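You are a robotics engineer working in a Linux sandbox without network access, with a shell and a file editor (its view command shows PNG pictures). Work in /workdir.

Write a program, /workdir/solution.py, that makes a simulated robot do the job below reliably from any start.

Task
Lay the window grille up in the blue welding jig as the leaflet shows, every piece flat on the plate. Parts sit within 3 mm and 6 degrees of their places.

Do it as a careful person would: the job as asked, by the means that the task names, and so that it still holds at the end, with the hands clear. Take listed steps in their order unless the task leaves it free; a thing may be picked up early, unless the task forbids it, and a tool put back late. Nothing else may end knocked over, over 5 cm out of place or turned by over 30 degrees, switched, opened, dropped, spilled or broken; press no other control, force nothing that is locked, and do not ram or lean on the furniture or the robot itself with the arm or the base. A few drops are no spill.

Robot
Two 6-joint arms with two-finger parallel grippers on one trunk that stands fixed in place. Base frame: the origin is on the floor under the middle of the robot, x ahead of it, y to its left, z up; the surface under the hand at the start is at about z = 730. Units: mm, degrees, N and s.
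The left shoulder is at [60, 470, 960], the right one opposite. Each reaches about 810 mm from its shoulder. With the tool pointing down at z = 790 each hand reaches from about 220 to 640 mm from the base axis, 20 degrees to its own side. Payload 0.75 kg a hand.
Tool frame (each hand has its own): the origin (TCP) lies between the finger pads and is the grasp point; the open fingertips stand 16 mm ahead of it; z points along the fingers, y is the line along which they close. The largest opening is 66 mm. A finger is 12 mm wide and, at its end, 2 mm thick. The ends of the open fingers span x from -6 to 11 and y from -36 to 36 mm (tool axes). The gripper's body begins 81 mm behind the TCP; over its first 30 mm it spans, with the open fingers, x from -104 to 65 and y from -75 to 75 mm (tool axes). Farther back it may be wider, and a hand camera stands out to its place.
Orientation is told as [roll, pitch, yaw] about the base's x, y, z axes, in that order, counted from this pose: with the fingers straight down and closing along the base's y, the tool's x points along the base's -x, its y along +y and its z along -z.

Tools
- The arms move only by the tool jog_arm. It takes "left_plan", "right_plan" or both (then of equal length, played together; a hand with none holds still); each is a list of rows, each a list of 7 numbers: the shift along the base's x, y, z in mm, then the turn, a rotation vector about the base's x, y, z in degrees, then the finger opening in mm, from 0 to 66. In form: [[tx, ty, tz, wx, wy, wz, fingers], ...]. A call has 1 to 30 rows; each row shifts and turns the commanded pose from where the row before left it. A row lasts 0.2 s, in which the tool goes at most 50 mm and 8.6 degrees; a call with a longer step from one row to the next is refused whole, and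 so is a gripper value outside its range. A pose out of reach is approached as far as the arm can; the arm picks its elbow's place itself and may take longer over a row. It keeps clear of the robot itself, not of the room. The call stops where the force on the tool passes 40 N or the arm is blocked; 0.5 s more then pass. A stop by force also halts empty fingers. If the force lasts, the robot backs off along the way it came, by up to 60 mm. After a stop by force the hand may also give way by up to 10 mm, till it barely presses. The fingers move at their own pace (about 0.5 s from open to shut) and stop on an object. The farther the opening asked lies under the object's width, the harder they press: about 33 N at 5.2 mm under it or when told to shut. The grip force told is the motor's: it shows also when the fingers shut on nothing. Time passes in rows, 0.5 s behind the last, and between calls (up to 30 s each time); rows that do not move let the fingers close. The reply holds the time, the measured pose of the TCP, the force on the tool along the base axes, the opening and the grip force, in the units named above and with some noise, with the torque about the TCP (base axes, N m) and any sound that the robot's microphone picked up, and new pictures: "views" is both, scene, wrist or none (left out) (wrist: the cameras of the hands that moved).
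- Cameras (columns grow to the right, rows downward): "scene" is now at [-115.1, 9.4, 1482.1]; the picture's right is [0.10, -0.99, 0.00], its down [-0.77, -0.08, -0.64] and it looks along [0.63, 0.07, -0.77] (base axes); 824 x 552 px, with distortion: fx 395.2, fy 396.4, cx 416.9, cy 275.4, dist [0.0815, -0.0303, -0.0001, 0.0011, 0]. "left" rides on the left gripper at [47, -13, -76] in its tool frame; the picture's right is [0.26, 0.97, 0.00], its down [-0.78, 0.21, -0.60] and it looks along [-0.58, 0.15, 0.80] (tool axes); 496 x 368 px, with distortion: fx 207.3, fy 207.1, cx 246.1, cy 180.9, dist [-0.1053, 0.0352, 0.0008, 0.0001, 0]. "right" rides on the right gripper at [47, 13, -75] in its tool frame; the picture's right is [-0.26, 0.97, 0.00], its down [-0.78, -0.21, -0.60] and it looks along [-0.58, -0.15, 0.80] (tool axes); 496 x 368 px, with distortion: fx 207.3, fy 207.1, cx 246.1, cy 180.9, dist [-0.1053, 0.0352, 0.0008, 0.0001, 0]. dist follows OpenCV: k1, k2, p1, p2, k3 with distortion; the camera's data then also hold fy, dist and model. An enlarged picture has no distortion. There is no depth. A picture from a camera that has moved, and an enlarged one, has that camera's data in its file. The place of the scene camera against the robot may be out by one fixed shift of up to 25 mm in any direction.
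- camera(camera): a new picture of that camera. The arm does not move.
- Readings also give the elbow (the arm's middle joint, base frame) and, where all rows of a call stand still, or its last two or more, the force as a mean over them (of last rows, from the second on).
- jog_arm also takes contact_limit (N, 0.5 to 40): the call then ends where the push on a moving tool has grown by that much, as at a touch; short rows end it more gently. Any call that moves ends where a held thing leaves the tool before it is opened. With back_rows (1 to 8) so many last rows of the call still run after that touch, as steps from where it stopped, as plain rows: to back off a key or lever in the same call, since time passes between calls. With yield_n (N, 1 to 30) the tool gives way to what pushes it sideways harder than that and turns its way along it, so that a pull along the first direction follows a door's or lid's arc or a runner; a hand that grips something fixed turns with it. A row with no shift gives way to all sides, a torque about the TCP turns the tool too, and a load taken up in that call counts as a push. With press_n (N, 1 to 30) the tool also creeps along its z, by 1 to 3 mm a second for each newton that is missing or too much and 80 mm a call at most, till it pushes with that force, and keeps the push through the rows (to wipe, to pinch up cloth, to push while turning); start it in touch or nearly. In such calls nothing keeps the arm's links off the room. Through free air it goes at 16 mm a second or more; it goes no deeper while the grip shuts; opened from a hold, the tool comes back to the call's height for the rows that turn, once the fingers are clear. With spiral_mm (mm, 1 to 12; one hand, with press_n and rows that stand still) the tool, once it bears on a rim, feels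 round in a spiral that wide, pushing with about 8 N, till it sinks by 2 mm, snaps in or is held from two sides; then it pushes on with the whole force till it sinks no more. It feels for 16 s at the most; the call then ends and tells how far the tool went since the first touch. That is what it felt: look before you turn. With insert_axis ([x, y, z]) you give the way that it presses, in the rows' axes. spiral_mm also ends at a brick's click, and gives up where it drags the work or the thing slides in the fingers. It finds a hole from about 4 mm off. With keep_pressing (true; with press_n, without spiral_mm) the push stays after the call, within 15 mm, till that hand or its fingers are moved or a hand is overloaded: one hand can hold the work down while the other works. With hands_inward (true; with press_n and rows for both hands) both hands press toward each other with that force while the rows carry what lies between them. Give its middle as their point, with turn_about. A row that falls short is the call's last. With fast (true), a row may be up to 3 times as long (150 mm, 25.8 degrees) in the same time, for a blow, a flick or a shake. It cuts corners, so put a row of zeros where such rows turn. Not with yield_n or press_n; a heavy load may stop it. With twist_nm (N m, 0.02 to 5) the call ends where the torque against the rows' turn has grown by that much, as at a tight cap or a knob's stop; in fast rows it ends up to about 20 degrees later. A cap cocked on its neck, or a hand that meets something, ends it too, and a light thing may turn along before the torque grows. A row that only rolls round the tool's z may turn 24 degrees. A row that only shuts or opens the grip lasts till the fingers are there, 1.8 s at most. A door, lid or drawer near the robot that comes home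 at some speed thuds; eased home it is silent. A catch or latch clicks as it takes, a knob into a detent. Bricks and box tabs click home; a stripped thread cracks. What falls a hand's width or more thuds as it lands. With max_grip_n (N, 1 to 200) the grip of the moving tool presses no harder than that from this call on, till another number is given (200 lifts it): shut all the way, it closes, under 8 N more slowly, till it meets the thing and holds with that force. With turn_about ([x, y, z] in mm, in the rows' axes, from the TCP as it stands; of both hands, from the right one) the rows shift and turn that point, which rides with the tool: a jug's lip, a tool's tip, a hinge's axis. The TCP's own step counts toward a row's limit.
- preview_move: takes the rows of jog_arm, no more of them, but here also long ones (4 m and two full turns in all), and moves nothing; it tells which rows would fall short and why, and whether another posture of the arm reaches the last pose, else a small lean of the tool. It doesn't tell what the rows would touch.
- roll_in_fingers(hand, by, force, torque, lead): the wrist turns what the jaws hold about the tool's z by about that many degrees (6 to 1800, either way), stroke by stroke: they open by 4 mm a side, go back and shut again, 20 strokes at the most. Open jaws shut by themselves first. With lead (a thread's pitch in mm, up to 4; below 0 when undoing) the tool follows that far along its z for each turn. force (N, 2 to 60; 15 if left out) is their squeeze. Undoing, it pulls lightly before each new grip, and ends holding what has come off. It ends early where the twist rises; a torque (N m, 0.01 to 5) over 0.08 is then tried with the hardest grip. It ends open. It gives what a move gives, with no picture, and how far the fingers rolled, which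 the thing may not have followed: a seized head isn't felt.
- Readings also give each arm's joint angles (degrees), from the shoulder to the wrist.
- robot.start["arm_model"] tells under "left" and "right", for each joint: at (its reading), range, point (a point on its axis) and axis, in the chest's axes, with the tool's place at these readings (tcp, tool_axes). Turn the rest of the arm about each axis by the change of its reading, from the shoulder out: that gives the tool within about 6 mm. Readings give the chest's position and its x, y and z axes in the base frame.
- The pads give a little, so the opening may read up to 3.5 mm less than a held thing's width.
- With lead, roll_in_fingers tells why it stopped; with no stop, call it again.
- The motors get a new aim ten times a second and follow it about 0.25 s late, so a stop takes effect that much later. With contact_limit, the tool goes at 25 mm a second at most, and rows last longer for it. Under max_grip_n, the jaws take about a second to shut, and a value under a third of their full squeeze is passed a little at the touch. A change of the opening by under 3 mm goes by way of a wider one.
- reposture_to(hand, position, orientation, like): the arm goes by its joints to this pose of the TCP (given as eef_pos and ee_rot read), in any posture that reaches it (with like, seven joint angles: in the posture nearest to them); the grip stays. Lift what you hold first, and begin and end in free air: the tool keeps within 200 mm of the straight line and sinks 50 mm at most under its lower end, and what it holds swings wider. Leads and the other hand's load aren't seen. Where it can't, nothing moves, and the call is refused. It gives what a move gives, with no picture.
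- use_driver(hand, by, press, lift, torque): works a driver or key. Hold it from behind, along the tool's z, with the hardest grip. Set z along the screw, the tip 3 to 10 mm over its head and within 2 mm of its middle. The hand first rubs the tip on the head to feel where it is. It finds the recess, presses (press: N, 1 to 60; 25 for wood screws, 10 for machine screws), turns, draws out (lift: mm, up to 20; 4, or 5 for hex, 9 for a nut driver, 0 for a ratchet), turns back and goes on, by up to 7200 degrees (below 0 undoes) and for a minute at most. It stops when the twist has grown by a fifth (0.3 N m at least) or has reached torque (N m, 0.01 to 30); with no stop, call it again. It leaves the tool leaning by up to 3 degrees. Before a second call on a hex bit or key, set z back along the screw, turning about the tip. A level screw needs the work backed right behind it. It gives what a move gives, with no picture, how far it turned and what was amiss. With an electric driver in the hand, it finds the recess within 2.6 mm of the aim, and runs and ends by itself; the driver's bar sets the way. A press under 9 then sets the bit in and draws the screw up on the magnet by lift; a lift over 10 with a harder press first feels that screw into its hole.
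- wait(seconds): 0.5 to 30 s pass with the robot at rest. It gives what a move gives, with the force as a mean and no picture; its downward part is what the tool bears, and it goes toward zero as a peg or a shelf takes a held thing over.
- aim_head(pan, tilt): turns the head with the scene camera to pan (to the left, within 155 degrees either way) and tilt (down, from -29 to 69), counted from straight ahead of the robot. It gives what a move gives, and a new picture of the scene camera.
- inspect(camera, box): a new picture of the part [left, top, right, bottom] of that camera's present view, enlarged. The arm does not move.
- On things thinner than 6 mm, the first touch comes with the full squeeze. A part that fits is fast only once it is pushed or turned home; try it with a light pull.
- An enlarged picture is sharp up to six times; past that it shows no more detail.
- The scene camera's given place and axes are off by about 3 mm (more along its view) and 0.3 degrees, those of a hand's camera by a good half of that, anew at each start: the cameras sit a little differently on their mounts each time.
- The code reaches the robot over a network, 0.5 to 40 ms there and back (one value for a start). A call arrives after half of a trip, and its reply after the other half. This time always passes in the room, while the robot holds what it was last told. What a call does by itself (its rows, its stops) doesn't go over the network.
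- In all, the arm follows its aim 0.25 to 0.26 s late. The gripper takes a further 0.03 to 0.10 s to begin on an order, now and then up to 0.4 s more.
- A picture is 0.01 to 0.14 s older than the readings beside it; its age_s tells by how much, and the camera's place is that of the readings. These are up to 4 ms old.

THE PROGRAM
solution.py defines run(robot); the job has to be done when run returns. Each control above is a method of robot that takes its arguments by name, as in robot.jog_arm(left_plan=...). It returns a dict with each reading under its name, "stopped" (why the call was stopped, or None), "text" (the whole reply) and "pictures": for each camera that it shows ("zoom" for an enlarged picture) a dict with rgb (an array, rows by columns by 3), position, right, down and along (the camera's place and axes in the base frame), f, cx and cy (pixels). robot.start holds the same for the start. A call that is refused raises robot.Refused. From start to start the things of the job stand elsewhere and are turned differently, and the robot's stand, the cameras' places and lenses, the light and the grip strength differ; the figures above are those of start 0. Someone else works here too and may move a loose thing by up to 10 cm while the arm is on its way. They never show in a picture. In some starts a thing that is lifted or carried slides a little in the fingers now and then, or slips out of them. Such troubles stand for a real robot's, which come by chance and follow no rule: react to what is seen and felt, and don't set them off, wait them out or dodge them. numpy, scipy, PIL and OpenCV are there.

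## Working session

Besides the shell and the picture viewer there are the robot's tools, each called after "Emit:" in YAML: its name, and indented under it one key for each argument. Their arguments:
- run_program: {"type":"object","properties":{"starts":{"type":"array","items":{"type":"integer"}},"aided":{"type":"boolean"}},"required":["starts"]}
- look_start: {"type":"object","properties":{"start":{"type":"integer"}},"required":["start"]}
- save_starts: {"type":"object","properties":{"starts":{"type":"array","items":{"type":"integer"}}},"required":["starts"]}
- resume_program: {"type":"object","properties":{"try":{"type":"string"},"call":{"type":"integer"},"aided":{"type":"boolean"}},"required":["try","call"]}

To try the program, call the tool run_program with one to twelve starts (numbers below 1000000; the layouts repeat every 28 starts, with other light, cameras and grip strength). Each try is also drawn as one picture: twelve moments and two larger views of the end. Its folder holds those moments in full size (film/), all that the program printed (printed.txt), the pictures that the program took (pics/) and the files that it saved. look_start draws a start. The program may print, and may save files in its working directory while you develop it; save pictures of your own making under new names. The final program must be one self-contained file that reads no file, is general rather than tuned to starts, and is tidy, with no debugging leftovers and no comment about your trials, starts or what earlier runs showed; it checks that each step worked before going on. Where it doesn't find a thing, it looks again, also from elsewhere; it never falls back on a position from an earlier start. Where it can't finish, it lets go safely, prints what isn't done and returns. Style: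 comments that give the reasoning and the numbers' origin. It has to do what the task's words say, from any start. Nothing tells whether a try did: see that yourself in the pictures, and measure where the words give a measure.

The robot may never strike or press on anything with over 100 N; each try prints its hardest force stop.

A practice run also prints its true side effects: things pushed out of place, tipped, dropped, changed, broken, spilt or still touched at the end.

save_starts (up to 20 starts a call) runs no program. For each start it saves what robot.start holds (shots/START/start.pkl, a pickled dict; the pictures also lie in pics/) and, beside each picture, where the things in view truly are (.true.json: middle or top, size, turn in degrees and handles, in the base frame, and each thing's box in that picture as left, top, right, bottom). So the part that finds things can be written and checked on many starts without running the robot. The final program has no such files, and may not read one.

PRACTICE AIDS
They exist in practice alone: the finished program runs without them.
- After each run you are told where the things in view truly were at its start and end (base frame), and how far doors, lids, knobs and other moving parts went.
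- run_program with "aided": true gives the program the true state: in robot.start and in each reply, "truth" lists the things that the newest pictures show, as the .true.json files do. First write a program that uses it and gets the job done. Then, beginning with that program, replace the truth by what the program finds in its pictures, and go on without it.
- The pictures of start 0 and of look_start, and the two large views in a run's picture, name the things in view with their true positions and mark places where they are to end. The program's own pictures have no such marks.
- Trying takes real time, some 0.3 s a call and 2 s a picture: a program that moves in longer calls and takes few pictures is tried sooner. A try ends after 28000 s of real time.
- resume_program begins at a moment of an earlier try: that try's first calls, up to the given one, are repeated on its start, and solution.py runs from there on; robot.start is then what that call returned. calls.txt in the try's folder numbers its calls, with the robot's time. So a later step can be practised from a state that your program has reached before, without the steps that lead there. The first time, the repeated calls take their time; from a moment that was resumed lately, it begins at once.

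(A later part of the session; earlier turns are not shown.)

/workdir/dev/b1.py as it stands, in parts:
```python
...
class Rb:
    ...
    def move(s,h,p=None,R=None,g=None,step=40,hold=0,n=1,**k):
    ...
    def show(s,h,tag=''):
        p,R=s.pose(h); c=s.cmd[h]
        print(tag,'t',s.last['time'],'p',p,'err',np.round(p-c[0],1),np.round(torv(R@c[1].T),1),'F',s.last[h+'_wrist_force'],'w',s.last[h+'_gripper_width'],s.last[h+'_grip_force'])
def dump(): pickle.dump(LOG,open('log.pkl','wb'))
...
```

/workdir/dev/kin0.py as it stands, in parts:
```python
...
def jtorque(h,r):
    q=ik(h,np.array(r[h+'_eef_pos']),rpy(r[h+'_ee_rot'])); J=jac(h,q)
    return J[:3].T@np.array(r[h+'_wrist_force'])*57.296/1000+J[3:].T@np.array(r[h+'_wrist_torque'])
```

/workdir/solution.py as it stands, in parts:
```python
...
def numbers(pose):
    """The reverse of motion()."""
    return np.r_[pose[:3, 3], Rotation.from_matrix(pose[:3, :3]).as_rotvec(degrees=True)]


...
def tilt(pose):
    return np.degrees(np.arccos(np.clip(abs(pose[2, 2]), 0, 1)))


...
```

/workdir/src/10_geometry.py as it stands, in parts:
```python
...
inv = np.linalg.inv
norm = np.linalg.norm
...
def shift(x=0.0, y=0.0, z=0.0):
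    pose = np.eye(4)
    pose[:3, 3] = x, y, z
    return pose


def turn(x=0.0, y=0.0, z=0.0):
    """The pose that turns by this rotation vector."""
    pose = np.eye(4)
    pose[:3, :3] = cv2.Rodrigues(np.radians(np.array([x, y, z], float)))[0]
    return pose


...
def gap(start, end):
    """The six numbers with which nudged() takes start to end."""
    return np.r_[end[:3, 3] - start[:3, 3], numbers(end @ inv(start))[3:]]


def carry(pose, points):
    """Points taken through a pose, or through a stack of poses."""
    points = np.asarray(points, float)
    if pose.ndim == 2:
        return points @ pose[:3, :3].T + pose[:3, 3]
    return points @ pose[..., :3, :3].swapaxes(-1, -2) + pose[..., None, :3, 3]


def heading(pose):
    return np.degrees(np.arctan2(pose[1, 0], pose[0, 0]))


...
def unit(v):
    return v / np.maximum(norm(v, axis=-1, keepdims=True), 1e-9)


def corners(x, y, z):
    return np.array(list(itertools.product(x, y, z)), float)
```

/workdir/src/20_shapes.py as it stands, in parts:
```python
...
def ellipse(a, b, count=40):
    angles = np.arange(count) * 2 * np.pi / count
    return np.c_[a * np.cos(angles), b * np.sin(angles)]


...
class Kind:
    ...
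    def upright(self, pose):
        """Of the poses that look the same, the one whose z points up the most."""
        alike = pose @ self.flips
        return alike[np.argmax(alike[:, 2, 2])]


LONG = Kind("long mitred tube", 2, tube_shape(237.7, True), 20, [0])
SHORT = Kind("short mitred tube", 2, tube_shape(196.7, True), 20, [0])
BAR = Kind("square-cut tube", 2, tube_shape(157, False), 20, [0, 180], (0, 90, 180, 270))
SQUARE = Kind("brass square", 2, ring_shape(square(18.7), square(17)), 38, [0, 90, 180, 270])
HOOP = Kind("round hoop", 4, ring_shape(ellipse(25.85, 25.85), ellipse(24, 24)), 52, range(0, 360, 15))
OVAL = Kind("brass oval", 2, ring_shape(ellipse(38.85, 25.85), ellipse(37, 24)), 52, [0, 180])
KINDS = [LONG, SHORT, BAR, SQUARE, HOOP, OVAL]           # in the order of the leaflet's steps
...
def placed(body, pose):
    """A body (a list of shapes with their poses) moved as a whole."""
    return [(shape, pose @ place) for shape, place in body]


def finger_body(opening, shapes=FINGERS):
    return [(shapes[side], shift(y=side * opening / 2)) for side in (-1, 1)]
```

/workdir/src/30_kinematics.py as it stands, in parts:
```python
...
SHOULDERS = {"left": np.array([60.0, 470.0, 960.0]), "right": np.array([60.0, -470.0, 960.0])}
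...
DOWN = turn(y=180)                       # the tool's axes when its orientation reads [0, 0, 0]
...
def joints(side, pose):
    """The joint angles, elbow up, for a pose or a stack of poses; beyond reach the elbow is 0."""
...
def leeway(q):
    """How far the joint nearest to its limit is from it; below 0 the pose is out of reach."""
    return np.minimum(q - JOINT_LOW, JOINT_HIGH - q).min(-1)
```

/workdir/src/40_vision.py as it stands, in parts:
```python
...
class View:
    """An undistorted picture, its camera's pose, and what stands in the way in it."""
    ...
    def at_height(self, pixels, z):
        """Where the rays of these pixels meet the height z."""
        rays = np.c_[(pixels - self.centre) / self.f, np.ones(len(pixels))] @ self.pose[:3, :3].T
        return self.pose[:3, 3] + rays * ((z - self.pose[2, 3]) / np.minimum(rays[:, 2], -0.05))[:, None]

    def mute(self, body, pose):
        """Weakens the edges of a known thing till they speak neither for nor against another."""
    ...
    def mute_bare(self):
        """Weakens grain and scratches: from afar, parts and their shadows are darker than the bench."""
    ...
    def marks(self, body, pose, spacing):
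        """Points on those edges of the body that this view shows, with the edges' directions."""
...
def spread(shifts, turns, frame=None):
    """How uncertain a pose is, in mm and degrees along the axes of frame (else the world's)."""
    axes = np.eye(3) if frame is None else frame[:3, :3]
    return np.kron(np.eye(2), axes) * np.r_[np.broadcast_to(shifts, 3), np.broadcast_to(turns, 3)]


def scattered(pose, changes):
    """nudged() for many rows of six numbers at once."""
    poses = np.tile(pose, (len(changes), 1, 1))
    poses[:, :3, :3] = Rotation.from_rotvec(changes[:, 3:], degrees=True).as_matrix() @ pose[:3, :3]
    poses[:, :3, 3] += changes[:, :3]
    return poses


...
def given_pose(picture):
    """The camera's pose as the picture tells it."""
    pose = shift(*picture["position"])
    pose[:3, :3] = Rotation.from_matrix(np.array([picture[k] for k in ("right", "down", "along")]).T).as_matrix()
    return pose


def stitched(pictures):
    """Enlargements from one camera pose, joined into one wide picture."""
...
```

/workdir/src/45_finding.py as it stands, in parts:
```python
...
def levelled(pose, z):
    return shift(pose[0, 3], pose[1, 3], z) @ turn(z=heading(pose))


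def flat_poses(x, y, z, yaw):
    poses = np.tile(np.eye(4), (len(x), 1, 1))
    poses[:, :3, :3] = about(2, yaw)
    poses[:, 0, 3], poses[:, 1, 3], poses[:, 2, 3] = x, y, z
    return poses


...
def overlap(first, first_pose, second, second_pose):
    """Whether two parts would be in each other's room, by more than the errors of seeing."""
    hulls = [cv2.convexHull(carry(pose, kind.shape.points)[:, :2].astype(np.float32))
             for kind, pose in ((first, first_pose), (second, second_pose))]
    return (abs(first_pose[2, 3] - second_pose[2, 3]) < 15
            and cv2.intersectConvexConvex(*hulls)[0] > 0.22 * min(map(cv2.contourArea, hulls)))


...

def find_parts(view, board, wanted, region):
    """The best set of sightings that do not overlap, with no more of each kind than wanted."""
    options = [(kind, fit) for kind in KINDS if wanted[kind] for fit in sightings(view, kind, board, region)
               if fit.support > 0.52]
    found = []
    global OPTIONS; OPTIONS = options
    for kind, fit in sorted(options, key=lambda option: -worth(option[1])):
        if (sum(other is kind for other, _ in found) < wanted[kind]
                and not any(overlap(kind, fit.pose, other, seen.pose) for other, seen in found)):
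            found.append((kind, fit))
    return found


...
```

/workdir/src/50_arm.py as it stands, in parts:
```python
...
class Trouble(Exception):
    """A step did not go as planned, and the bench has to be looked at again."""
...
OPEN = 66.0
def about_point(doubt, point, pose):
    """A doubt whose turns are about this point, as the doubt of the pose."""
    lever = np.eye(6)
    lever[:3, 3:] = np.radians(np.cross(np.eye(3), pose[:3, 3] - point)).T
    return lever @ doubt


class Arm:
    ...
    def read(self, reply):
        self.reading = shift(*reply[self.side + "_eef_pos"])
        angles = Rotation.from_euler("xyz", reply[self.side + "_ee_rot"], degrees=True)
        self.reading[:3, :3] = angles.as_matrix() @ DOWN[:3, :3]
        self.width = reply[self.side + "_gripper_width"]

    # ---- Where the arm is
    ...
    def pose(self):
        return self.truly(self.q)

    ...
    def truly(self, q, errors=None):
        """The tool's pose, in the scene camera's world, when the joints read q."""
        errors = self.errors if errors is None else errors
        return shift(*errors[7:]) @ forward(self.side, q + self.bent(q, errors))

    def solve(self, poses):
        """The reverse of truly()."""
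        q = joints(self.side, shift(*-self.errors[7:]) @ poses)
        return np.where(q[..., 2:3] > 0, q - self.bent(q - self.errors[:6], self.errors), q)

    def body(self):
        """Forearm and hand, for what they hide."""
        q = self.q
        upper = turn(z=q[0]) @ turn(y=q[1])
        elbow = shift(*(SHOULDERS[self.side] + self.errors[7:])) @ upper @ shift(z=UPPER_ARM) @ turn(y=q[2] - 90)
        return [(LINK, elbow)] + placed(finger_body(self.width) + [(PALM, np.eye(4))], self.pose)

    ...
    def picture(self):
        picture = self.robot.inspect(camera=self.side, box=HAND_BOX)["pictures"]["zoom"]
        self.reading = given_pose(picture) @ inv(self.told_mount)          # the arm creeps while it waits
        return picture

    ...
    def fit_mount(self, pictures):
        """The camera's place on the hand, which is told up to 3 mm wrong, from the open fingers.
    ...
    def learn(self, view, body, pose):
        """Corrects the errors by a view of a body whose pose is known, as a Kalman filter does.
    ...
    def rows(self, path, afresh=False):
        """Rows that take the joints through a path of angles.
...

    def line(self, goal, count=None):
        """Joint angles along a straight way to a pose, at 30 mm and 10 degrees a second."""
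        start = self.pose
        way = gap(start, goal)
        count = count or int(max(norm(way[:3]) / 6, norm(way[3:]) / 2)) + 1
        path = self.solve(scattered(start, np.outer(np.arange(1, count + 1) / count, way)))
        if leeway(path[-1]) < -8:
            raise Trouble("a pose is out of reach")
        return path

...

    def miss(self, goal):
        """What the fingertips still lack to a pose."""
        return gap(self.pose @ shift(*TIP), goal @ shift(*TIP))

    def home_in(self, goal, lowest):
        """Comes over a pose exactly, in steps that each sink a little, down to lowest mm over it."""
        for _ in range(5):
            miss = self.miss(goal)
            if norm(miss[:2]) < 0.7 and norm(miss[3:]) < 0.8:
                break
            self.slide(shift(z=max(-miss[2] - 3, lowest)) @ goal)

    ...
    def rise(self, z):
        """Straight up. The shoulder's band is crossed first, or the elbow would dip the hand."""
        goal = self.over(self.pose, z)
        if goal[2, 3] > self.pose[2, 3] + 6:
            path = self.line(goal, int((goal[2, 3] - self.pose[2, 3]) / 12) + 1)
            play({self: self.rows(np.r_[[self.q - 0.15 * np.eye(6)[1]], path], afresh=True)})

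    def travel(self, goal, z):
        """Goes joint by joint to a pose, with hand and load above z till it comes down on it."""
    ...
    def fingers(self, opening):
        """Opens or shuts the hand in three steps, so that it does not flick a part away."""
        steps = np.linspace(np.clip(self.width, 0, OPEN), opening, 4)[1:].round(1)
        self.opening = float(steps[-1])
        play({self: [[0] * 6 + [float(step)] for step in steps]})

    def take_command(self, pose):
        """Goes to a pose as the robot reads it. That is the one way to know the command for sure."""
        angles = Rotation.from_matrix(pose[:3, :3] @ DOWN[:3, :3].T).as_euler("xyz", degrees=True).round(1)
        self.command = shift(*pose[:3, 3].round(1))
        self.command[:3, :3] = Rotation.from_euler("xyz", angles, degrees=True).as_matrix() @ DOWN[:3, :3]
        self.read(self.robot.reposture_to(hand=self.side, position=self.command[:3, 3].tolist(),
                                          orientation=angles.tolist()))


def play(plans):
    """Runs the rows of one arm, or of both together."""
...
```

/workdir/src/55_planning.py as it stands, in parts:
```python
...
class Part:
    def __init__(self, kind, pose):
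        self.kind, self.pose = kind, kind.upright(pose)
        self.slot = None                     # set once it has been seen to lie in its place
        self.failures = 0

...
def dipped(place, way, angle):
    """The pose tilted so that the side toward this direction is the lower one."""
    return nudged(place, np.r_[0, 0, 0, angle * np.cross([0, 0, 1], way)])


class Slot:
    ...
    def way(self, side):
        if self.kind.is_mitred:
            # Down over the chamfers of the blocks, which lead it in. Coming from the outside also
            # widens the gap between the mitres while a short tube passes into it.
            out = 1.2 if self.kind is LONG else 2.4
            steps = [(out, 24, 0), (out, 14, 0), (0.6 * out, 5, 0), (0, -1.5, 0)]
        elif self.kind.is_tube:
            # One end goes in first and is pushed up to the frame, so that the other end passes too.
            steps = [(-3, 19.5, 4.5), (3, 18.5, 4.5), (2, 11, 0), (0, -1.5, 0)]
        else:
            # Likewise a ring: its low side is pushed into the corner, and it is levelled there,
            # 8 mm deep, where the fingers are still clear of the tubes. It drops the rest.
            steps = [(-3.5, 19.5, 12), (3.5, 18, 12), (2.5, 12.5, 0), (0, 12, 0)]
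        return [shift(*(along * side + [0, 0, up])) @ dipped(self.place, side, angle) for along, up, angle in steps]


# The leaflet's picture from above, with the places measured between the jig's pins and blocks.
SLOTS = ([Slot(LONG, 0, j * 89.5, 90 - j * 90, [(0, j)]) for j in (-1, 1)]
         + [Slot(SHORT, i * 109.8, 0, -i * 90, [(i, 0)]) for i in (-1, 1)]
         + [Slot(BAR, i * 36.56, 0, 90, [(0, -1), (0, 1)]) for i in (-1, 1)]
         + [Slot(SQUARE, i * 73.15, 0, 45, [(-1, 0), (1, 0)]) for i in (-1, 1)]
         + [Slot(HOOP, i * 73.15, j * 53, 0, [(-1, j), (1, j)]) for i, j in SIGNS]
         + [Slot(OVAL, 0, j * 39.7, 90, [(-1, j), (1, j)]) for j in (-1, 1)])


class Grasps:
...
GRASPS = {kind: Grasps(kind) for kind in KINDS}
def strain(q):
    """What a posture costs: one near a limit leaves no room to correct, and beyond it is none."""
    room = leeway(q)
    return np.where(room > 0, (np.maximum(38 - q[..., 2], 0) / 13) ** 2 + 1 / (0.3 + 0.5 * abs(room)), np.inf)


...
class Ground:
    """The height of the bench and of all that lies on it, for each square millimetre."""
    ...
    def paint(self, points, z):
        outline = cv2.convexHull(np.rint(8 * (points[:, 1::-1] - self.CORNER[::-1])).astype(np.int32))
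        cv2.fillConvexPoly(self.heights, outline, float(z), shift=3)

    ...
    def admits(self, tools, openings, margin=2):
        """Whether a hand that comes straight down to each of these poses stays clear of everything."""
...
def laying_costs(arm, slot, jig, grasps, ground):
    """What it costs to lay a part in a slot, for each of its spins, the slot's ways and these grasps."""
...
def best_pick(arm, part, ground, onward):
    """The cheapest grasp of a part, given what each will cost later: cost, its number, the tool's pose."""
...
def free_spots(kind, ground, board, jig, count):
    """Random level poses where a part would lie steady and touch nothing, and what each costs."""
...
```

```bash
cd /workdir; python3 - <<'EOF'
p='/workdir/src/50_arm.py'; s=open(p).read()
s=s.replace('''        self.width = reply[self.side + "_gripper_width"]
''','''        self.width, self.angles = reply[self.side + "_gripper_width"], list(reply[self.side + "_joint angles"])
''')
s=s.replace("orientation=angles.tolist()))","orientation=angles.tolist(), like=self.angles))")
a=s.index('    def line(self'); b=s.index('    def miss(self')
s=s[:a]+'''    def line(self, *goals, pace=6):
        """Joint angles along straight ways through poses, at pace mm or a third as many degrees a row."""
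        poses = []
        for start, goal in zip((self.pose,) + goals, goals):
            way = gap(start, goal)
            count = int(max(norm(way[:3]), 3 * norm(way[3:])) / pace) + 1
            poses += [*scattered(start, np.outer(np.arange(1, count + 1) / count, way))] + [goal] * (len(goals) > 1)
        path = self.solve(np.array(poses))
        if leeway(path[-1]) < -8:
            raise Trouble("a pose is out of reach")
        return path

    def slide(self, *goals):
        """A short, fine move. A shoulder that turns back loses its way by some millimetres, so where
        it would have to rise by a trifle it stays, and the other joints make up for it."""
        path = self.line(*goals)
        rise = np.maximum.accumulate(np.r_[self.q[1], path[:, 1]])[1:] - path[:, 1]
        if self.slack[1] > 0 and 0 < rise.max() < 0.8:
            tip = self.truly(path[-1] + np.r_[np.zeros((1, 6)), 0.01 * np.eye(6)]) @ shift(*TIP)
            effects = np.array([gap(tip[0], pose) * [1, 1, 0.5, 1, 1, 2] for pose in tip[1:]]).T
            amends = np.linalg.lstsq(np.delete(effects, 1, 1), -effects[:, 1], rcond=None)[0]
            path += np.outer(rise, np.insert(amends, 1, 1))
        play({self: self.rows(path)})

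'''+s[b:]
s=s.replace("path = self.line(goal, int((goal[2, 3] - self.pose[2, 3]) / 12) + 1)\n            play({self: self.rows(np.r_[[self.q - 0.15 * np.eye(6)[1]], path], afresh=True)})",
 "play({self: self.rows(np.r_[[self.q - 0.15 * np.eye(6)[1]], self.line(goal, pace=12)], afresh=True)})")
open(p,'w').write(s)
p='/workdir/src/55_planning.py'; s=open(p).read()
s=s.replace("        self.slot = None                     # set once it has been seen to lie in its place\n","")
s=s.replace('''        return [shift(*(along * side + [0, 0, up])) @ dipped(self.place, side, angle) for along, up, angle in steps]
''','''        return [shift(*(along * side + [0, 0, up])) @ dipped(self.place, side, angle) for along, up, angle in steps]

    def misfit(self, jig, pose):
        """How far a part is from its place, in mm, in degrees, and in mm that it stands off the plate."""
        local = inv(jig @ self.place) @ self.kind.upright(pose)
        turned = 0 if self.kind.is_round else min(abs(heading(local @ spin)) for spin in self.kind.spins)
        return norm(local[:2, 3]), turned, carry(local, self.kind.shape.points)[:, 2].max() - 10

    def holds(self, jig, part):
        """The task allows 3 mm and 6 degrees; the rest is kept back for the errors of seeing."""
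        return part.kind is self.kind and np.all(np.less(self.misfit(jig, part.pose), (2.5, 5, 1.8)))
''')
open(p,'w').write(s)
p='/workdir/src/45_finding.py'; s=open(p).read()
s=s.replace("    global OPTIONS; OPTIONS = options\n","")
s+='''

class Head:
    """The scene camera. It stays in one pose, and that pose defines the world."""

    def __init__(self, robot, pan, tilt_down):
        self.robot = robot
        lens = robot.aim_head(pan=pan, tilt=tilt_down)["pictures"]["scene"]
        self.told = self.pose = given_pose(lens)
        self.size = np.array(lens["rgb"].shape[1::-1])
        self.f, self.centre, self.bulge = lens["f"], np.array([lens["cx"], lens["cy"]]), lens.get("dist", (0, 0))[:2]

    def span(self, points):
        """The corners of the box that holds these points in the camera's own, distorted picture."""
        local = carry(inv(self.told), points)
        flat = local[:, :2] / local[:, 2:]
        square_radius = np.minimum((flat ** 2).sum(1, keepdims=True), 2.5)
        pixels = flat * (1 + square_radius * (self.bulge[0] + square_radius * self.bulge[1])) * self.f + self.centre
        return pixels.min(0), pixels.max(0)

    def enlarged(self, middle, size):
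        corner = np.clip(middle - size / 2, 0, self.size - size)
        return self.robot.inspect(camera="scene", box=[int(v) for v in (*corner, *corner + size)])["pictures"]["zoom"]

    def look(self, points, cover):
        """A view round these points; it is sharp up to six times."""
        low, high = self.span(points)
        share = np.clip(((high - low + 16) / self.size).max(), 1 / 6, 1)
        return View(self.enlarged((low + high) / 2, self.size * share), self.pose, cover)

    def survey(self):
        """All of the bench that the arms can reach, in six overlapping enlargements."""
        low, high = self.span(corners((220, 840), (-650, 620), [740]))
        size = self.size * min(max((high - low) / self.size / (2.8, 1.9)), 1)
        middles = itertools.product(*(np.linspace(low[k] + size[k] / 2, high[k] - size[k] / 2, 3 - k) for k in (0, 1)))
        return View(stitched([self.enlarged(np.array(middle), size) for middle in middles]), self.pose)
'''
open(p,'w').write(s)
EOF
cat > src/60_job.py <<'EOF'


# ----------------------------------------------------------------------------------------------
# The job.
# ----------------------------------------------------------------------------------------------

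TABLE_Z = 730.0
PARKING = {side: shift(300, np.sign(shoulder[1]) * 520, 1050) @ DOWN for side, shoulder in SHOULDERS.items()}
RELAY = 6.0                              # what it costs to put a part down on the way and take it up again
ON_BOARD = spread((1, 1, 0.01), (0.01, 0.01, 0.25))      # doubt of the jig between two looks


def footprint(points, margin):
    """The outline from above of some points, widened by a margin."""
    return cv2.convexHull((points[:, None, :2] + ellipse(margin, margin, 12)).reshape(-1, 2).astype(np.float32))


def meets(outline, kind, pose):
    return cv2.intersectConvexConvex(outline, footprint(carry(pose, kind.shape.points), 0.1))[0] > 0


class Job:
    def __init__(self, robot):
        self.robot, self.parts = robot, []
        self.arms = [Arm(robot, side) for side in SHOULDERS]
        self.head = self.jig = self.board = self.home = None
        self.keep_free = []                  # outlines where nothing may be put down

    # ---- What is known

    @property
    def safe_z(self):
        """The top of a filled jig, and 30 mm for the sag of an arm on its way."""
        return self.jig[2, 3] + 50

    def lying(self):
        return [part for part in self.parts if all(arm.part is not part for arm in self.arms)]

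    def ground(self):
        return Ground(self.jig, self.board, self.lying())

    def bodies(self, but=None):
        return [(part.kind.shape, part.pose) for part in self.lying() if part is not but]

    def on_jig(self, part):
        local = carry(inv(self.jig), part.pose[:3, 3])
        return abs(local[0]) < 145 and abs(local[1]) < 125 and local[2] > 5

    def empty_slots(self):
        return [slot for slot in SLOTS if not any(slot.holds(self.jig, part) for part in self.lying())]

    def loose_parts(self):
        return [part for part in self.lying() if not any(slot.holds(self.jig, part) for slot in SLOTS)]

    def jig_body(self):
        """The jig with all that lies in it, in its own frame."""
        return JIG + [(part.kind.shape, inv(self.jig) @ part.pose) for part in self.lying() if self.on_jig(part)]

    def jig_is_at(self, pose):
        for part in [part for part in self.lying() if self.on_jig(part)]:
            part.pose = pose @ inv(self.jig) @ part.pose
        self.jig = pose

    # ---- Looking

    def park(self, but=None):
        """Takes the arms out of each other's way and out of the scene camera's view."""
        for arm in self.arms:
            if arm is not but and norm(gap(arm.reading, PARKING[arm.side])[:3]) > 40:
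                arm.travel(arm.truly(joints(arm.side, PARKING[arm.side])), self.safe_z + 10)

    def find_bench(self):
        for arm in self.arms:
            arm.take_command(PARKING[arm.side])
        for pan, tilt_down in ((0, 50), (0, 44), (8, 54), (-8, 47)):
            self.head = Head(self.robot, pan, tilt_down)
            view = self.head.survey()
            bench = find_bench(view, TABLE_Z)
            if bench is not None:
                self.jig, self.board = bench
                self.head.pose, self.home = view.pose, self.jig
                return view
        raise Trouble("the jig is nowhere to be seen")

    def calibrate(self, arm):
        """Shows an arm the jig from postures as unlike each other as can be, well above everything."""
        count, to_side = 3000, np.sign(SHOULDERS[arm.side][1])
        places = RANDOM.uniform((330, 0, 110), (600, 380, 190), (count, 3)) * (1, to_side, 1) + (0, 0, self.jig[2, 3])
        tools = flat_poses(*places.T, RANDOM.uniform(-180, 180, count)) @ DOWN
        tools[:, :3, :3] = (Rotation.from_rotvec(RANDOM.uniform(-25, 25, (count, 3)), degrees=True).as_matrix()
                            @ tools[:, :3, :3])
        sight = carry(inv(tools @ arm.mount), self.jig[None, :3, 3])[:, 0]
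        q = arm.solve(tools)
        good = (unit(sight) @ unit(np.array([0, -0.25, 1])) > 0.9) & (norm(sight, axis=1) < 380) & (leeway(q) > 10)
        tools, q = tools[good], q[good] * (3, 3, 2, 1.5, 1.5, 0.7)
        self.park(but=arm)
        learnt = 0
        for _ in range(3):
            chosen = [RANDOM.integers(len(q))]
            while len(chosen) < 6:
                chosen.append(np.argmax(norm(q[:, None] - q[chosen], axis=2).min(1)))
            shots = []
            for i in sorted(chosen, key=lambda i: q[i, 5]):
                arm.travel(tools[i], self.safe_z + 30)
                shots.append((arm.picture(), arm.q))
            arm.fit_mount([picture for picture, _ in shots])
            learnt += sum(arm.learn(arm.view(*shot), JIG, self.jig) is not None for shot in shots)
            if learnt >= 5:
                return
        raise Trouble("the %s hand's camera does not find the jig" % arm.side)

    def survey(self, view=None):
        """Looks at the whole bench: checks what is known and searches for what is missing."""
        self.park()
        view = view or self.head.survey()
        self.refind_jig(view)
        known, self.parts = self.parts, []
        for part in known:
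            view.cover = placed(JIG, self.jig) + [(other.kind.shape, other.pose) for other in known if other is not part]
            doubt = spread((1.5, 1.5, 0.3), (0.3, 0.3, 1.5))
            fit = Fit(part.kind.body, part.pose, doubt, [view])
            if fit.support > 0.55:
                part.pose = fit.pose
                self.parts.append(part)
        view.cover = []
        view.mute(BOARD, self.board)
        view.mute(self.jig_body(), self.jig)
        view.mute_bare()

        def region(pixels):
            spots = view.at_height(pixels, self.jig[2, 3])
            local = abs(carry(inv(self.jig), spots))
            return ((local[:, 0] > 150) | (local[:, 1] > 130)) & (spots[:, 0] > 220) & (spots[:, 0] < 880)

        muted = []
        for _ in range(3):
            wanted = {kind: kind.count - sum(part.kind is kind for part in self.parts) for kind in KINDS}
            if not any(wanted.values()):
                break
            for part in self.parts[len(muted):]:
                view.mute(part.kind.body, part.pose)
                muted.append(part)
            taken = [(part.kind, part.pose) for part in self.parts]
            self.parts += [Part(kind, fit.pose) for kind, fit in find_parts(view, self.board, wanted, region, taken)]

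    def refind_jig(self, view):
        fit = Fit(self.jig_body(), self.jig, ON_BOARD, [view])
        if fit.support < 0.55:
            fit = max([fit] + [Fit(self.jig_body(), self.jig, k * ON_BOARD, [view]) for k in (5, 12)], key=worth)
        if fit.support < 0.5:
            raise Trouble("the jig is not where it was")
        self.jig_is_at(fit.pose)

    def look_at_jig(self, arm):
        """A view from the scene camera and one from the hand, and the jig as the arm sees it.

        The scene camera is set by the jig too, so that all of this agrees with the arm's own errors.
        """
        hand = arm.look()
        load = [] if arm.part is None else placed(arm.part.kind.body, arm.pose @ inv(arm.grasp))
        scene = self.head.look(carry(self.jig, corners((-145, 145), (-125, 125), (-SLAB, 50))), arm.body() + load)
        self.refind_jig(scene)
        hand.cover += load
        jig = arm.learn(hand, self.jig_body(), self.jig)
        if jig is None:
            raise Trouble("the hand's camera does not show the jig")
        scene.pose = jig @ inv(self.jig) @ scene.pose
        hand.cover = placed(finger_body(arm.width), arm.pose) + placed(self.jig_body(), jig)
        scene.cover = arm.body() + placed(self.jig_body(), jig)
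        return jig, [hand, scene]

    def measure_grasp(self, arm, views, doubts):
        """Where the part truly lies in the hand; it may have turned as the fingers shut, or slid since."""
        tool = arm.pose
        guess = tool @ inv(arm.grasp)
        fits = []
        for wider in (1, 2.5, 5):
            doubt = spread(np.multiply(doubts[:3], (wider, 1, wider)), wider * np.array(doubts[3:]), tool)
            fits.append(Fit(arm.part.kind.body, guess, about_point(doubt, carry(tool, TIP), guess), views))
            fit = max(fits, key=worth)
            if fit.support > 0.65:
                break
        if fit.support < 0.5:
            raise Trouble("the %s does not show in the hand" % arm.part.kind.name)
        arm.part.pose = arm.part.kind.upright(fit.pose)
        arm.grasp = inv(arm.part.pose) @ tool

    # ---- Taking up and putting down

    def pick(self, arm, part, number, tool):
        grasps, grasp = GRASPS[part.kind], inv(part.pose) @ tool
        self.park(but=arm)
        arm.opening = round(float(grasps.openings[number]), 1)
        arm.travel(shift(z=32) @ tool, self.safe_z)
        # Someone may have moved the part meanwhile. The hand's camera sees little of a tube's ends.
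        others = placed(JIG, self.jig) + self.bodies(but=part)
        if part.kind.is_tube:
            scene = self.head.look(carry(part.pose, part.kind.shape.points), arm.body() + others)
            fit = Fit(part.kind.body, part.pose, spread((3, 3, 0.3), (0.3, 0.3, 1.5)), [scene])
            if fit.support < 0.5:
                raise Trouble("the %s is not where it was" % part.kind.name)
            part.pose = fit.pose
        hand = arm.look()
        hand.cover += others
        doubt = spread((1, 3, 2), (1, 1, 1.5), part.pose) if part.kind.is_tube else spread((3, 3, 2), (2, 2, 4))
        fit = Fit(part.kind.body, part.pose, doubt, [hand])
        if fit.support < 0.5:
            raise Trouble("the %s is not under the hand" % part.kind.name)
        tool = fit.pose @ grasp
        arm.home_in(tool, 20)
        arm.slide(tool)
        if arm.miss(tool)[2] < -1.5:
            arm.slide(tool)
        if arm.miss(tool)[2] < -4:
            raise Trouble("the fingers do not get down beside the %s" % part.kind.name)
        # Shutting centres the part between the fingers.
        grasp = inv(fit.pose) @ arm.pose
        grasp = grasp @ shift(y=(carry(inv(grasp), carry(inv(fit.pose) @ tool, TIP)))[1])
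        arm.fingers(0)
        arm.part, arm.grasp = part, grasp
        if not -5 < arm.width - grasps.widths[number] < 9:
            raise Trouble("the fingers missed the %s" % part.kind.name)
        arm.rise(self.safe_z)
        plain = grasps.plain[number]
        self.measure_grasp(arm, [arm.look()], (1.5, 0.8, 1.5, 2, 3, 1) if plain else (2, 2, 2, 10, 5, 3))

    def release(self, arm, room):
        """Opens by so much and rises clear of the part."""
        arm.fingers(min(arm.width + 2 + room, OPEN))
        arm.part.pose = arm.pose @ inv(arm.grasp)
        arm.part = None

    def put_down(self, arm, slots, jig):
        """Lays the part on a free spot from which it can best go on to one of these slots."""
        kind, ground = arm.part.kind, self.ground()
        for outline in self.keep_free:
            ground.paint(outline[:, 0], self.jig[2, 3] + 5)
        spots, costs = free_spots(kind, ground, self.board, self.jig, 1500)
        tools = spots @ arm.grasp
        costs += strain(arm.solve(tools)) + abs(arm.solve(tools) - arm.q).max(1) / 150
        costs[~ground.admits(tools, arm.width + 14)] = np.inf
        best = np.argsort(costs)[:min(np.isfinite(costs).sum(), 250)]
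        if len(best) == 0:
            raise Trouble("there is no room to put the %s down" % kind.name)
        # If no arm can go straight on from a spot, the one nearer the middle is the better.
        onward = 2 * RELAY + norm(spots[best, :2, 3] - (380, 0), axis=1) / 40
        grasps = GRASPS[kind]
        for other in self.arms:
            later = self.onward_costs(other, kind, slots, jig) + grasps.costs
            few = np.argsort(later + RELAY * ~grasps.plain)[:24]
            picks = spots[best, None, None] @ (kind.spins[::3 if kind.is_round else 1, None] @ grasps.poses[few])
            onward = np.minimum(onward, (strain(other.solve(picks)) + later[few]).min((1, 2)))
        spot = spots[best[np.argmin(costs[best] + onward)]]
        tool = spot @ arm.grasp
        arm.travel(shift(z=22) @ tool, self.safe_z)
        arm.slide(shift(z=12) @ tool)
        arm.slide(shift(z=-1) @ tool)
        if arm.miss(tool)[2] < -2:
            arm.slide(shift(z=-1) @ tool)
        part = arm.part
        self.release(arm, 12)
        part.pose = levelled(part.pose, spot[2, 3])
        arm.rise(self.safe_z)

    def onward_costs(self, arm, kind, slots, jig):
        """For each grasp, what it costs to get the part from this hand into one of the slots."""
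        grasps = GRASPS[kind]
        ground = Ground(jig, self.board, [Part(part.kind, jig @ inv(self.jig) @ part.pose)
                                          for part in self.lying() if part not in self.loose_parts()])
        costs = np.full(len(grasps.poses), RELAY)
        for slot in slots:
            laying = laying_costs(arm, slot, jig, grasps.poses[grasps.plain], ground).min((0, 1))
            costs[grasps.plain] = np.minimum(costs[grasps.plain], laying)
        return costs

    # ---- Laying a part in the jig

    def best_way(self, arm, slots):
        """The cheapest way into a slot for the part as the hand holds it: cost, slot, four poses."""
        ground, options = self.ground(), []
        for slot in slots:
            costs = laying_costs(arm, slot, self.jig, arm.grasp[None], ground)[..., 0]
            tools = self.jig @ slot.ways[:, 0] @ slot.kind.spins[:, None] @ arm.grasp
            costs += abs(arm.solve(tools) - arm.q).max(-1) / 300
            spin, way = np.unravel_index(np.argmin(costs), costs.shape)
            options.append((costs[spin, way], slot, slot.ways[way] @ slot.kind.spins[spin]))
        return min(options, key=lambda option: option[0])

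    def lay(self, arm, slot, way):
        part = arm.part
        lift = 38 - carry(way[0], part.kind.shape.points)[:, 2].min() if part.kind.is_tube else 24
        arm.travel(self.jig @ shift(z=lift) @ way[0] @ arm.grasp, self.safe_z)
        jig, views = self.look_at_jig(arm)
        before = arm.grasp
        self.measure_grasp(arm, views, (2, 0.7, 1, 1, 2, 0.7))
        if norm(gap(before, arm.grasp)[3:]) > 45:
            raise Trouble("the %s has turned in the hand" % part.kind.name)
        tools = jig @ way @ arm.grasp
        arm.home_in(tools[0], lift - 14)
        arm.slide(tools[0])
        if arm.miss(tools[0])[2] < -1.5:
            arm.slide(tools[0])
        arm.slide(*tools[1:])
        if arm.miss(tools[3])[2] < -2.5:
            arm.slide(shift(z=arm.miss(tools[3])[2]) @ arm.pose)
        self.release(arm, 12 if part.kind.is_tube else 7)
        arm.rise(self.jig[2, 3] + 42)
        self.parts.remove(part)
        try:
            jig, views = self.look_at_jig(arm)
        finally:
            self.parts.append(part)
        place = jig @ slot.place @ (inv(slot.place) @ levelled(way[3], 10) @ shift(*-(inv(slot.place) @ levelled(way[3], 10))[:3, 3]))
        fits = [Fit(part.kind.body, place, spread((1, 1, 0.4), (0.4, 0.4, 1.5)), views),
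                Fit(part.kind.body, shift(z=5) @ place, spread((3, 3, 5), 6 if not part.kind.is_tube else 3), views)]
        fit = fits[1] if fits[1].support > fits[0].support + 0.06 else fits[0]
        part.pose = part.kind.upright(self.jig @ inv(jig) @ fit.pose)
        if fit.support < 0.5:
            raise Trouble("the %s does not show in the jig" % part.kind.name)

    def advance(self, parts, slots, jig, lay=True):
        """Takes the part that is easiest to get into one of the slots, and lays it there or nearer."""
        ground, options = self.ground(), []
        for arm in self.arms:
            onward = self.onward_costs(arm, slots[0].kind, slots, jig)
            options += [(*best_pick(arm, part, ground, RELAY if part.on_side or not lay else onward), arm, part)
                        for part in parts]
        cost, number, tool, arm, part = min(options, key=lambda option: option[0] + 3 * option[4].failures)
        if not np.isfinite(cost):
            raise Trouble("no hand can get at a %s" % part.kind.name)
        part.failures += 1
        self.pick(arm, part, number, tool)
        cost, slot, way = self.best_way(arm, slots)
        if lay and GRASPS[part.kind].plain[number] and not part.on_side and cost < RELAY:
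            self.lay(arm, slot, way)
        else:
            self.put_down(arm, slots, jig)
            part.failures -= 1

    # ---- Moving the jig

    def work_pose(self):
        """Square before the robot, with the far tube's place at x = 515, the most that the arms reach."""
        yaw = 90 * round(heading(self.jig) / 90)
        return shift(515 - (90 if yaw % 180 else 108), np.clip(self.jig[1, 3], -12, 12), self.jig[2, 3]) @ turn(z=yaw)

    def clear_way(self, goal):
        """Moves aside the parts that the jig would run into, or come too near for the fingers."""
        there = carry(goal, PLATE.points)
        swept = np.r_[there, carry(self.jig, PLATE.points)]
        self.keep_free = [footprint(swept, 12), footprint(there, 26)]
        outlines = [footprint(swept, 3), footprint(there, 16)]
        for part in self.lying():
            if not self.on_jig(part) and any(meets(outline, part.kind, part.pose) for outline in outlines):
                self.advance([part], [slot for slot in SLOTS if slot.kind is part.kind], goal, lay=False)
        self.keep_free = []

    def block_grasp(self, arm, goal):
        """The tool's pose on the jig, in the jig's frame: astride the nearest block on the arm's side.

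        The block is held by its ends and the hand leans outward, which keeps clear of a tube behind it.
        """
        to_side = np.sign(SHOULDERS[arm.side][1])
        places = [self.jig @ place for place in BLOCK_PLACES]
        block = min((place for place in places if abs(place[0, 0]) > 0.7), key=lambda p: p[0, 3] - to_side * p[1, 3])
        block = inv(self.jig) @ block @ turn(z=-90 * to_side * np.sign(block[0, 0]))
        grasps = np.array([block @ shift(-1.5, 0, 1.5 + 5 * np.sin(np.radians(lean))) @ turn(y=-lean) @ DOWN @ shift(*-TIP)
                           for lean in range(22, 46, 2)])
        costs = strain(arm.solve(self.jig @ grasps)) + strain(arm.solve(goal @ grasps)) + 0.15 * np.arange(len(grasps))
        if not np.isfinite(costs.min()):
            raise Trouble("the %s hand does not reach the jig" % arm.side)
        return grasps[np.argmin(costs)]

    def move_jig(self, goal):
        """Both hands slide the jig over the board."""
        grasps = {arm: self.block_grasp(arm, goal) for arm in self.arms}
        for arm, grasp in grasps.items():
            arm.opening = 50.0
            arm.travel(shift(z=40) @ self.jig @ grasp, self.safe_z)
            jig = arm.learn(arm.look(), self.jig_body(), self.jig)
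            if jig is None:
                raise Trouble("the hand's camera does not show the jig")
            arm.home_in(jig @ grasp, 26)
            arm.slide(jig @ grasp)
            if arm.miss(jig @ grasp)[2] < -1.5:
                arm.slide(jig @ grasp)
            grasps[arm] = inv(self.jig) @ arm.pose
        for arm in self.arms:
            arm.fingers(0)
            if abs(arm.width - 35) > 4:
                raise Trouble("the fingers missed the jig's block")
        # The soft arms fall behind by the jig's drag, so they go on till it is there.
        for _ in range(4):
            way = gap(self.jig, goal)
            if norm(way[:2]) < 4 and abs(way[5]) < 1.5:
                break
            count = int(norm(way[:2]) / 7) + 2
            poses = scattered(self.jig, np.outer(np.arange(1, count + 1) / count, way))
            play({arm: arm.rows(arm.solve(poses @ grasp)) for arm, grasp in grasps.items()})
            was, now = (np.array([carry(pose, TIP) for pose in hands])[:, :2]
                        for hands in ([self.jig @ grasp for grasp in grasps.values()], [arm.pose for arm in grasps]))
            swing = np.angle(complex(*(now[0] - now[1])) / complex(*(was[0] - was[1])), deg=True)
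            self.jig_is_at(shift(*now.mean(0)) @ turn(z=swing) @ shift(*-was.mean(0)) @ self.jig)
        play({arm: arm.rows(np.tile(arm.q, (3, 1)), afresh=True) for arm in self.arms})        # lets the strain go
        for arm in self.arms:
            arm.fingers(50)
        for arm in self.arms:
            arm.rise(self.safe_z)

    # ---- The whole

    def work(self):
        view = self.find_bench()
        self.survey(view)
        for arm in self.arms:
            self.calibrate(arm)
        goal = self.work_pose()
        self.clear_way(goal)
        self.move_jig(goal)
        self.survey()
        self.fill()

    def fill(self):
        for _ in range(40):
            slots = self.empty_slots()
            if not slots:
                break
            slots = [slot for slot in slots if slot.kind is slots[0].kind]
            self.advance([part for part in self.loose_parts() if part.kind is slots[0].kind], slots, self.jig)


def run(robot):
    Job(robot).work()
EOF
python3 - <<'EOF'
p='/workdir/src/45_finding.py'; s=open(p).read()
s=s.replace('''def find_parts(view, board, wanted, region):
    """The best set of sightings that do not overlap, with no more of each kind than wanted."""''','''def find_parts(view, board, wanted, region, taken):
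    """The best sightings that overlap neither each other nor what is taken, as many of a kind as wanted."""''')
s=s.replace("and not any(overlap(kind, fit.pose, other, seen.pose) for other, seen in found)):","and not any(overlap(kind, fit.pose, *other) for other in taken + [(k, f.pose) for k, f in found])):")
open(p,'w').write(s)
EOF
ls runs/014_start8 runs/011_start8; python3 - <<'EOF'
import pickle
L=pickle.load(open('/workdir/runs/011_start8/log.pkl','rb'))
e=[x for x in L if x[0]=='pic'][3]; print(str(e[2])[:700])
EOF
```

```text
runs/011_start8:
calls.txt
film
film.png
log.pkl
pics
printed.txt
solution.py

runs/014_start8:
calls.txt
film
film.png
log.pkl
pics
printed.txt
solution.py
{'name': 'short mitred tube', 'centre': [560.0, 390.0, 752.0], 'size': [197.0, 20.0, 20.0], 'yaw': -90.0, 'tilt': 0, 'foot_top_z': [742.0, 762.0]}
```

```bash
cd /workdir; cat > dev/tail.py <<'EOF'


# ======== development only ========
import pickle, io, base64, time, traceback, sys
np.set_printoptions(suppress=True,precision=1,linewidth=220,floatmode='fixed',sign=' ')
class D: n=0; t=0; truth={}; f=None; fits=[]; job=None; pic=0; save=True; last=None
def log(*a):
    if D.f is None: D.f=open('dev.txt','w')
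    print('[%d %.0fs]'%(D.n,D.t),*a,file=D.f,flush=True)
class Proxy:
    def __init__(s,r): s.r=r; s.start=r.start
    def __getattr__(s,name):
        f=getattr(s.r,name)
        def call(**k):
            r=f(**k); D.n+=1; D.t=r.get('time',D.t); D.last=r
            if r.get('stopped'): log('STOPPED',name,r['stopped'])
            if 'sound' in r or 'thud' in r.get('text',''): log('SOUND',[l for l in r['text'].split('\n') if 'sound' in l or 'thud' in l])
            if r.get('truth'): D.truth=r['truth']
            return r
        return call
def short(k): return {'long mitred tube':'LONG','short mitred tube':'SHORT','square-cut tube':'BAR','brass square':'SQUARE','round hoop':'HOOP','brass oval':'OVAL'}[k.name]
def where(p): return '%s(%.0f,%.0f,%.0f y%.0f t%.0f)'%(short(p.kind),*p.pose[:3,3],heading(p.pose),tilt(p.pose))
_fit=Fit.__init__
def fit_init(s,*a,**k):
    _fit(s,*a,**k); D.fits.append(s); del D.fits[:-30]
Fit.__init__=fit_init
def snap(label,fit):
    log('   fit',label,'s',np.round(np.array(fit.supports)*100).astype(int),'seen %.0f'%fit.seen,'d',gap(fit.guess,fit.pose),'sd',np.sqrt(np.diag(fit.covariance)),'#%d'%D.pic)
    if not D.save: return
    ims=[]
    for v in fit.views:
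        im=v.rgb[:,:,::-1].copy(); k=736/im.shape[0] if im.shape[1]<900 else 1; im=cv2.resize(im,None,fx=k,fy=k,interpolation=cv2.INTER_CUBIC)
        p,t=v.marks(fit.body,fit.pose,2.5)
        if len(p):
            for u in (v.pixels(carry(fit.pose,p))+.5)*k-.5: cv2.circle(im,(int(u[0]*8),int(u[1]*8)),9,(0,0,255),-1,cv2.LINE_AA,3)
        ims.append(im[:736] if len(fit.views)>1 else im)
    cv2.imwrite('f%03d.jpg'%D.pic,np.hstack(ims),[1,85])
    if KEEP: pickle.dump([dict(rgb=v.rgb,f=v.f,cx=v.centre[0],cy=v.centre[1],pose=v.pose) for v in fit.views]+[fit.guess,fit.doubt,fit.pose],open('f%03d.pkl'%D.pic,'wb'))
    D.pic+=1
def wrap(cls,name,before=None,after=None):
    f=getattr(cls,name)
    def g(s,*a,**k):
        if before: before(s,*a,**k)
        r=f(s,*a,**k)
        if after: after(s,r,*a,**k)
        return r
    setattr(cls,name,g)
class Pk(pickle.Pickler):
    def persistent_id(s,o):
        if isinstance(o,Proxy): return 'robot'
        if isinstance(o,Kind): return 'k%d'%KINDS.index(o)
        if isinstance(o,Slot): return 's%d'%SLOTS.index(o)
        if isinstance(o,type) and o.__name__ in('Job','Arm','Part','Head'): return 'c'+o.__name__
def load(b,robot):
    class U(pickle.Unpickler):
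        def persistent_load(s,i): return robot if i=='robot' else KINDS[int(i[1:])] if i[0]=='k' else SLOTS[int(i[1:])] if i[0]=='s' else globals()[i[1:]]
    return U(io.BytesIO(b)).load()
def checkpoint(job,*a,**k):
    with open('ck%d.pkl'%D.n,'wb') as f: Pk(f).dump(job)
    log('checkpoint')
_tr=Trouble.__init__
def tr_init(s,*a):
    _tr(s,*a); log('TROUBLE',*a)
    if D.fits: snap('last',D.fits[-1])
Trouble.__init__=tr_init
def best_recent(body):
    fs=[]
    for f in D.fits[::-1]:
        if f.body is not body: break
        fs.append(f)
    return fs
wrap(Job,'advance',before=checkpoint)
wrap(Job,'survey',after=lambda j,r,*a:log('survey jig',numbers(j.jig),len(j.parts),' '.join(where(p) for p in j.loose_parts()),'empty',len(j.empty_slots())))
wrap(Job,'calibrate',after=lambda j,r,a:log('calibrated',a.side,a.errors,gap(a.told_mount,a.mount)[:3]))
def pick_before(j,a,p,n,t):
    g=GRASPS[p.kind]; R=g.poses[n]
    log('PICK',a.side,where(p),'roll %.0f lean %.0f w%d open %.0f tip'%(np.degrees(np.arcsin(R[2,1])),np.degrees(np.arctan2(R[2,0],-R[2,2])),g.widths[n],g.openings[n]),carry(R,TIP),'q',a.solve(t))
wrap(Job,'pick',before=pick_before)
def home_before(a,goal,low):
    if a.part is None: snap('before grasp',D.fits[-1])
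    D.goal=goal
wrap(Arm,'home_in',before=home_before)
wrap(Arm,'slide',after=lambda a,r,*g:log('   slide',len(g),'miss',a.miss(g[-1]),'F',np.array(D.last[a.side+'_wrist_force']),'w',a.width) if VERBOSE else None)
wrap(Arm,'travel',after=lambda a,r,g,z:log('   travel miss',a.miss(g)) if VERBOSE else None)
wrap(Arm,'fingers',after=lambda a,r,o:log('   fingers',o,'->',a.width,'grip',D.last[a.side+'_grip_force']))
def mg_after(j,r,a,views,d):
    snap('grasp',max(best_recent(a.part.kind.body),key=worth)); log('   tip in part',carry(a.grasp,TIP),'roll %.1f lean %.1f'%(np.degrees(np.arcsin(a.grasp[2,1])),np.degrees(np.arctan2(a.grasp[2,0],-a.grasp[2,2]))))
wrap(Job,'measure_grasp',after=mg_after)
wrap(Job,'look_at_jig',after=lambda j,r,a:log('   jig: hand s%.2f seen %.0f'%(D.fits[-1].support,D.fits[-1].seen),'arm-world',gap(j.jig,r[0]),'jig',numbers(j.jig)[[0,1,5]]))
def lay_before(j,a,slot,way): D.part=a.part; log('LAY',a.side,short(slot.kind),slot.place[:2,3],'side',unit(way[1,:2,3]-way[0,:2,3]+1e-6),'q',a.solve(j.jig@way[0]@a.grasp))
def lay_after(j,r,a,slot,way):
    for f in best_recent(slot.kind.body)[::-1]: snap('laid',f)
    log('RESULT',short(slot.kind),'ok' if slot.holds(j.jig,D.part) else 'BAD',np.array(slot.misfit(j.jig,D.part.pose)),(inv(j.jig)@D.part.pose)[:3,3]-slot.place[:3,3])
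    if not slot.holds(j.jig,D.part) and STOP_ON_BAD: raise KeyboardInterrupt
wrap(Job,'lay',before=lay_before,after=lay_after)
def pd_before(j,a,*r): D.part=a.part
wrap(Job,'put_down',before=pd_before,after=lambda j,r,*a:log('PUT',where(D.part)))
wrap(Job,'move_jig',before=lambda j,g:(checkpoint(j),log('MOVE JIG',numbers(j.jig),numbers(g))),after=lambda j,r,g:log('moved',numbers(j.jig)))
wrap(Job,'jig_is_at',after=lambda j,r,p:log('   jig at',numbers(p)) if j.arms[0].opening==0 and j.arms[1].opening==0 else None)
def run(robot):
    rb=Proxy(robot); t0=time.time()
    try:
        if STATE:
            job=load(base64.b64decode(STATE),rb); D.n=FROM
        else: job=Job(rb)
        D.job=job
        ENTRY(job)
    except KeyboardInterrupt: print('stopped on bad')
    except Exception: print(traceback.format_exc()[-900:])
    print('calls',D.n,'time %.0f real %.0f'%(D.t,time.time()-t0))
STATE=None; FROM=0; VERBOSE=True; KEEP=True; STOP_ON_BAD=True
ENTRY=lambda job: job.work()
EOF
cat > build.sh <<'EOF'
#!/bin/bash
# build.sh            -> final solution.py
# build.sh dev [python lines] [checkpoint file] -> with logging tail
cd /workdir
cat src/[0-9]*.py > solution.py
if [ "$1" = dev ]; then
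  cat dev/tail.py >> solution.py
  if [ -n "$3" ]; then echo "STATE='$(base64 -w0 $3)'; FROM=$(basename $3 .pkl | tr -d ck); ENTRY=lambda job: job.fill()" >> solution.py; fi
  echo -e "$2" >> solution.py
fi
python3 -c "import solution" && wc -l solution.py
EOF
chmod +x build.sh; time ./build.sh dev
```

```text
1809 solution.py
real	0m1.715s
user	0m1.655s
sys	0m0.099s
```

```bash
cd /workdir; wc -l src/* dev/tail.py; grep -n "^def \|^class " solution.py | awk -F'[ (:]' '{print $3}' | sort | uniq -d; grep -c "def rows" src/50_arm.py
```

```text
   71 src/10_geometry.py
  148 src/20_shapes.py
   61 src/30_kinematics.py
  261 src/40_vision.py
  234 src/45_finding.py
  261 src/50_arm.py
  227 src/55_planning.py
  433 src/60_job.py
  112 dev/tail.py
 1808 total
run
1
```

Emit:
run_program:
  starts: [0]

```text
start 0: the program ran to its end; ended at 339 s after 193 calls; force stops 0; side effects: none; picture: runs/015_start0/film.png
truly, at the start (base frame, mm): welding jig middle [578.0, 10.0, 754.0], turned -90.0 degrees; long mitred tube middle [713.0, 346.0, 752.0], turned -98.0 degrees; long mitred tube middle [469.0, 375.0, 752.0], turned 89.0 degrees; short mitred tube middle [562.0, 340.0, 752.0], turned -91.0 degrees; short mitred tube middle [374.0, 232.0, 752.0], turned 61.0 degrees; square-cut tube middle [620.0, 307.0, 752.0], turned -90.0 degrees; square-cut tube middle [663.0, 359.0, 752.0], turned -89.0 degrees; round hoop middle [410.0, -357.0, 752.0], turned -23.0 degrees; round hoop middle [657.0, -373.0, 752.0], turned 86.0 degrees; round hoop middle [496.0, -428.0, 749.0], turned -14.0 degrees; round hoop middle [619.0, -453.0, 740.0], turned -22.0 degrees; brass square middle [381.0, 8.0, 752.0], turned -133.0 degrees; brass square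 middle [597.0, -243.0, 752.0], turned 115.0 degrees; brass oval middle [320.0, -95.0, 740.0], turned -29.0 degrees; brass oval middle [512.0, -181.0, 752.0], turned 86.0 degrees; white job board middle [563.0, 10.0, 736.0], turned -90.0 degrees
truly, at the end (base frame, mm): welding jig middle [430.0, 10.0, 754.0], turned -90.0 degrees; long mitred tube middle [519.0, 5.0, 764.0], turned -90.0 degrees; long mitred tube middle [342.0, 11.0, 764.0], turned 90.0 degrees; short mitred tube middle [562.0, 340.0, 752.0], turned -91.0 degrees; short mitred tube middle [418.0, 334.0, 752.0], turned 90.0 degrees; square-cut tube middle [620.0, 307.0, 752.0], turned -90.0 degrees; square-cut tube middle [663.0, 359.0, 752.0], turned -89.0 degrees; round hoop middle [410.0, -357.0, 752.0], turned -23.0 degrees; round hoop middle [657.0, -373.0, 752.0], turned 86.0 degrees; round hoop middle [496.0, -428.0, 749.0], turned -14.0 degrees; round hoop middle [619.0, -453.0, 740.0], turned -22.0 degrees; brass square middle [285.0, 226.0, 740.0], turned 178.0 degrees; brass square middle [597.0, -243.0, 752.0], turned 115.0 degrees; brass oval middle [410.0, -217.0, 752.0], turned -30.0 degrees; brass oval middle [512.0, -181.0, 752.0], turned 86.0 degrees; white job board middle [563.0, 10.0, 736.0], turned -90.0 degrees
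stopped on bad
calls 193 time 339 real 262
```

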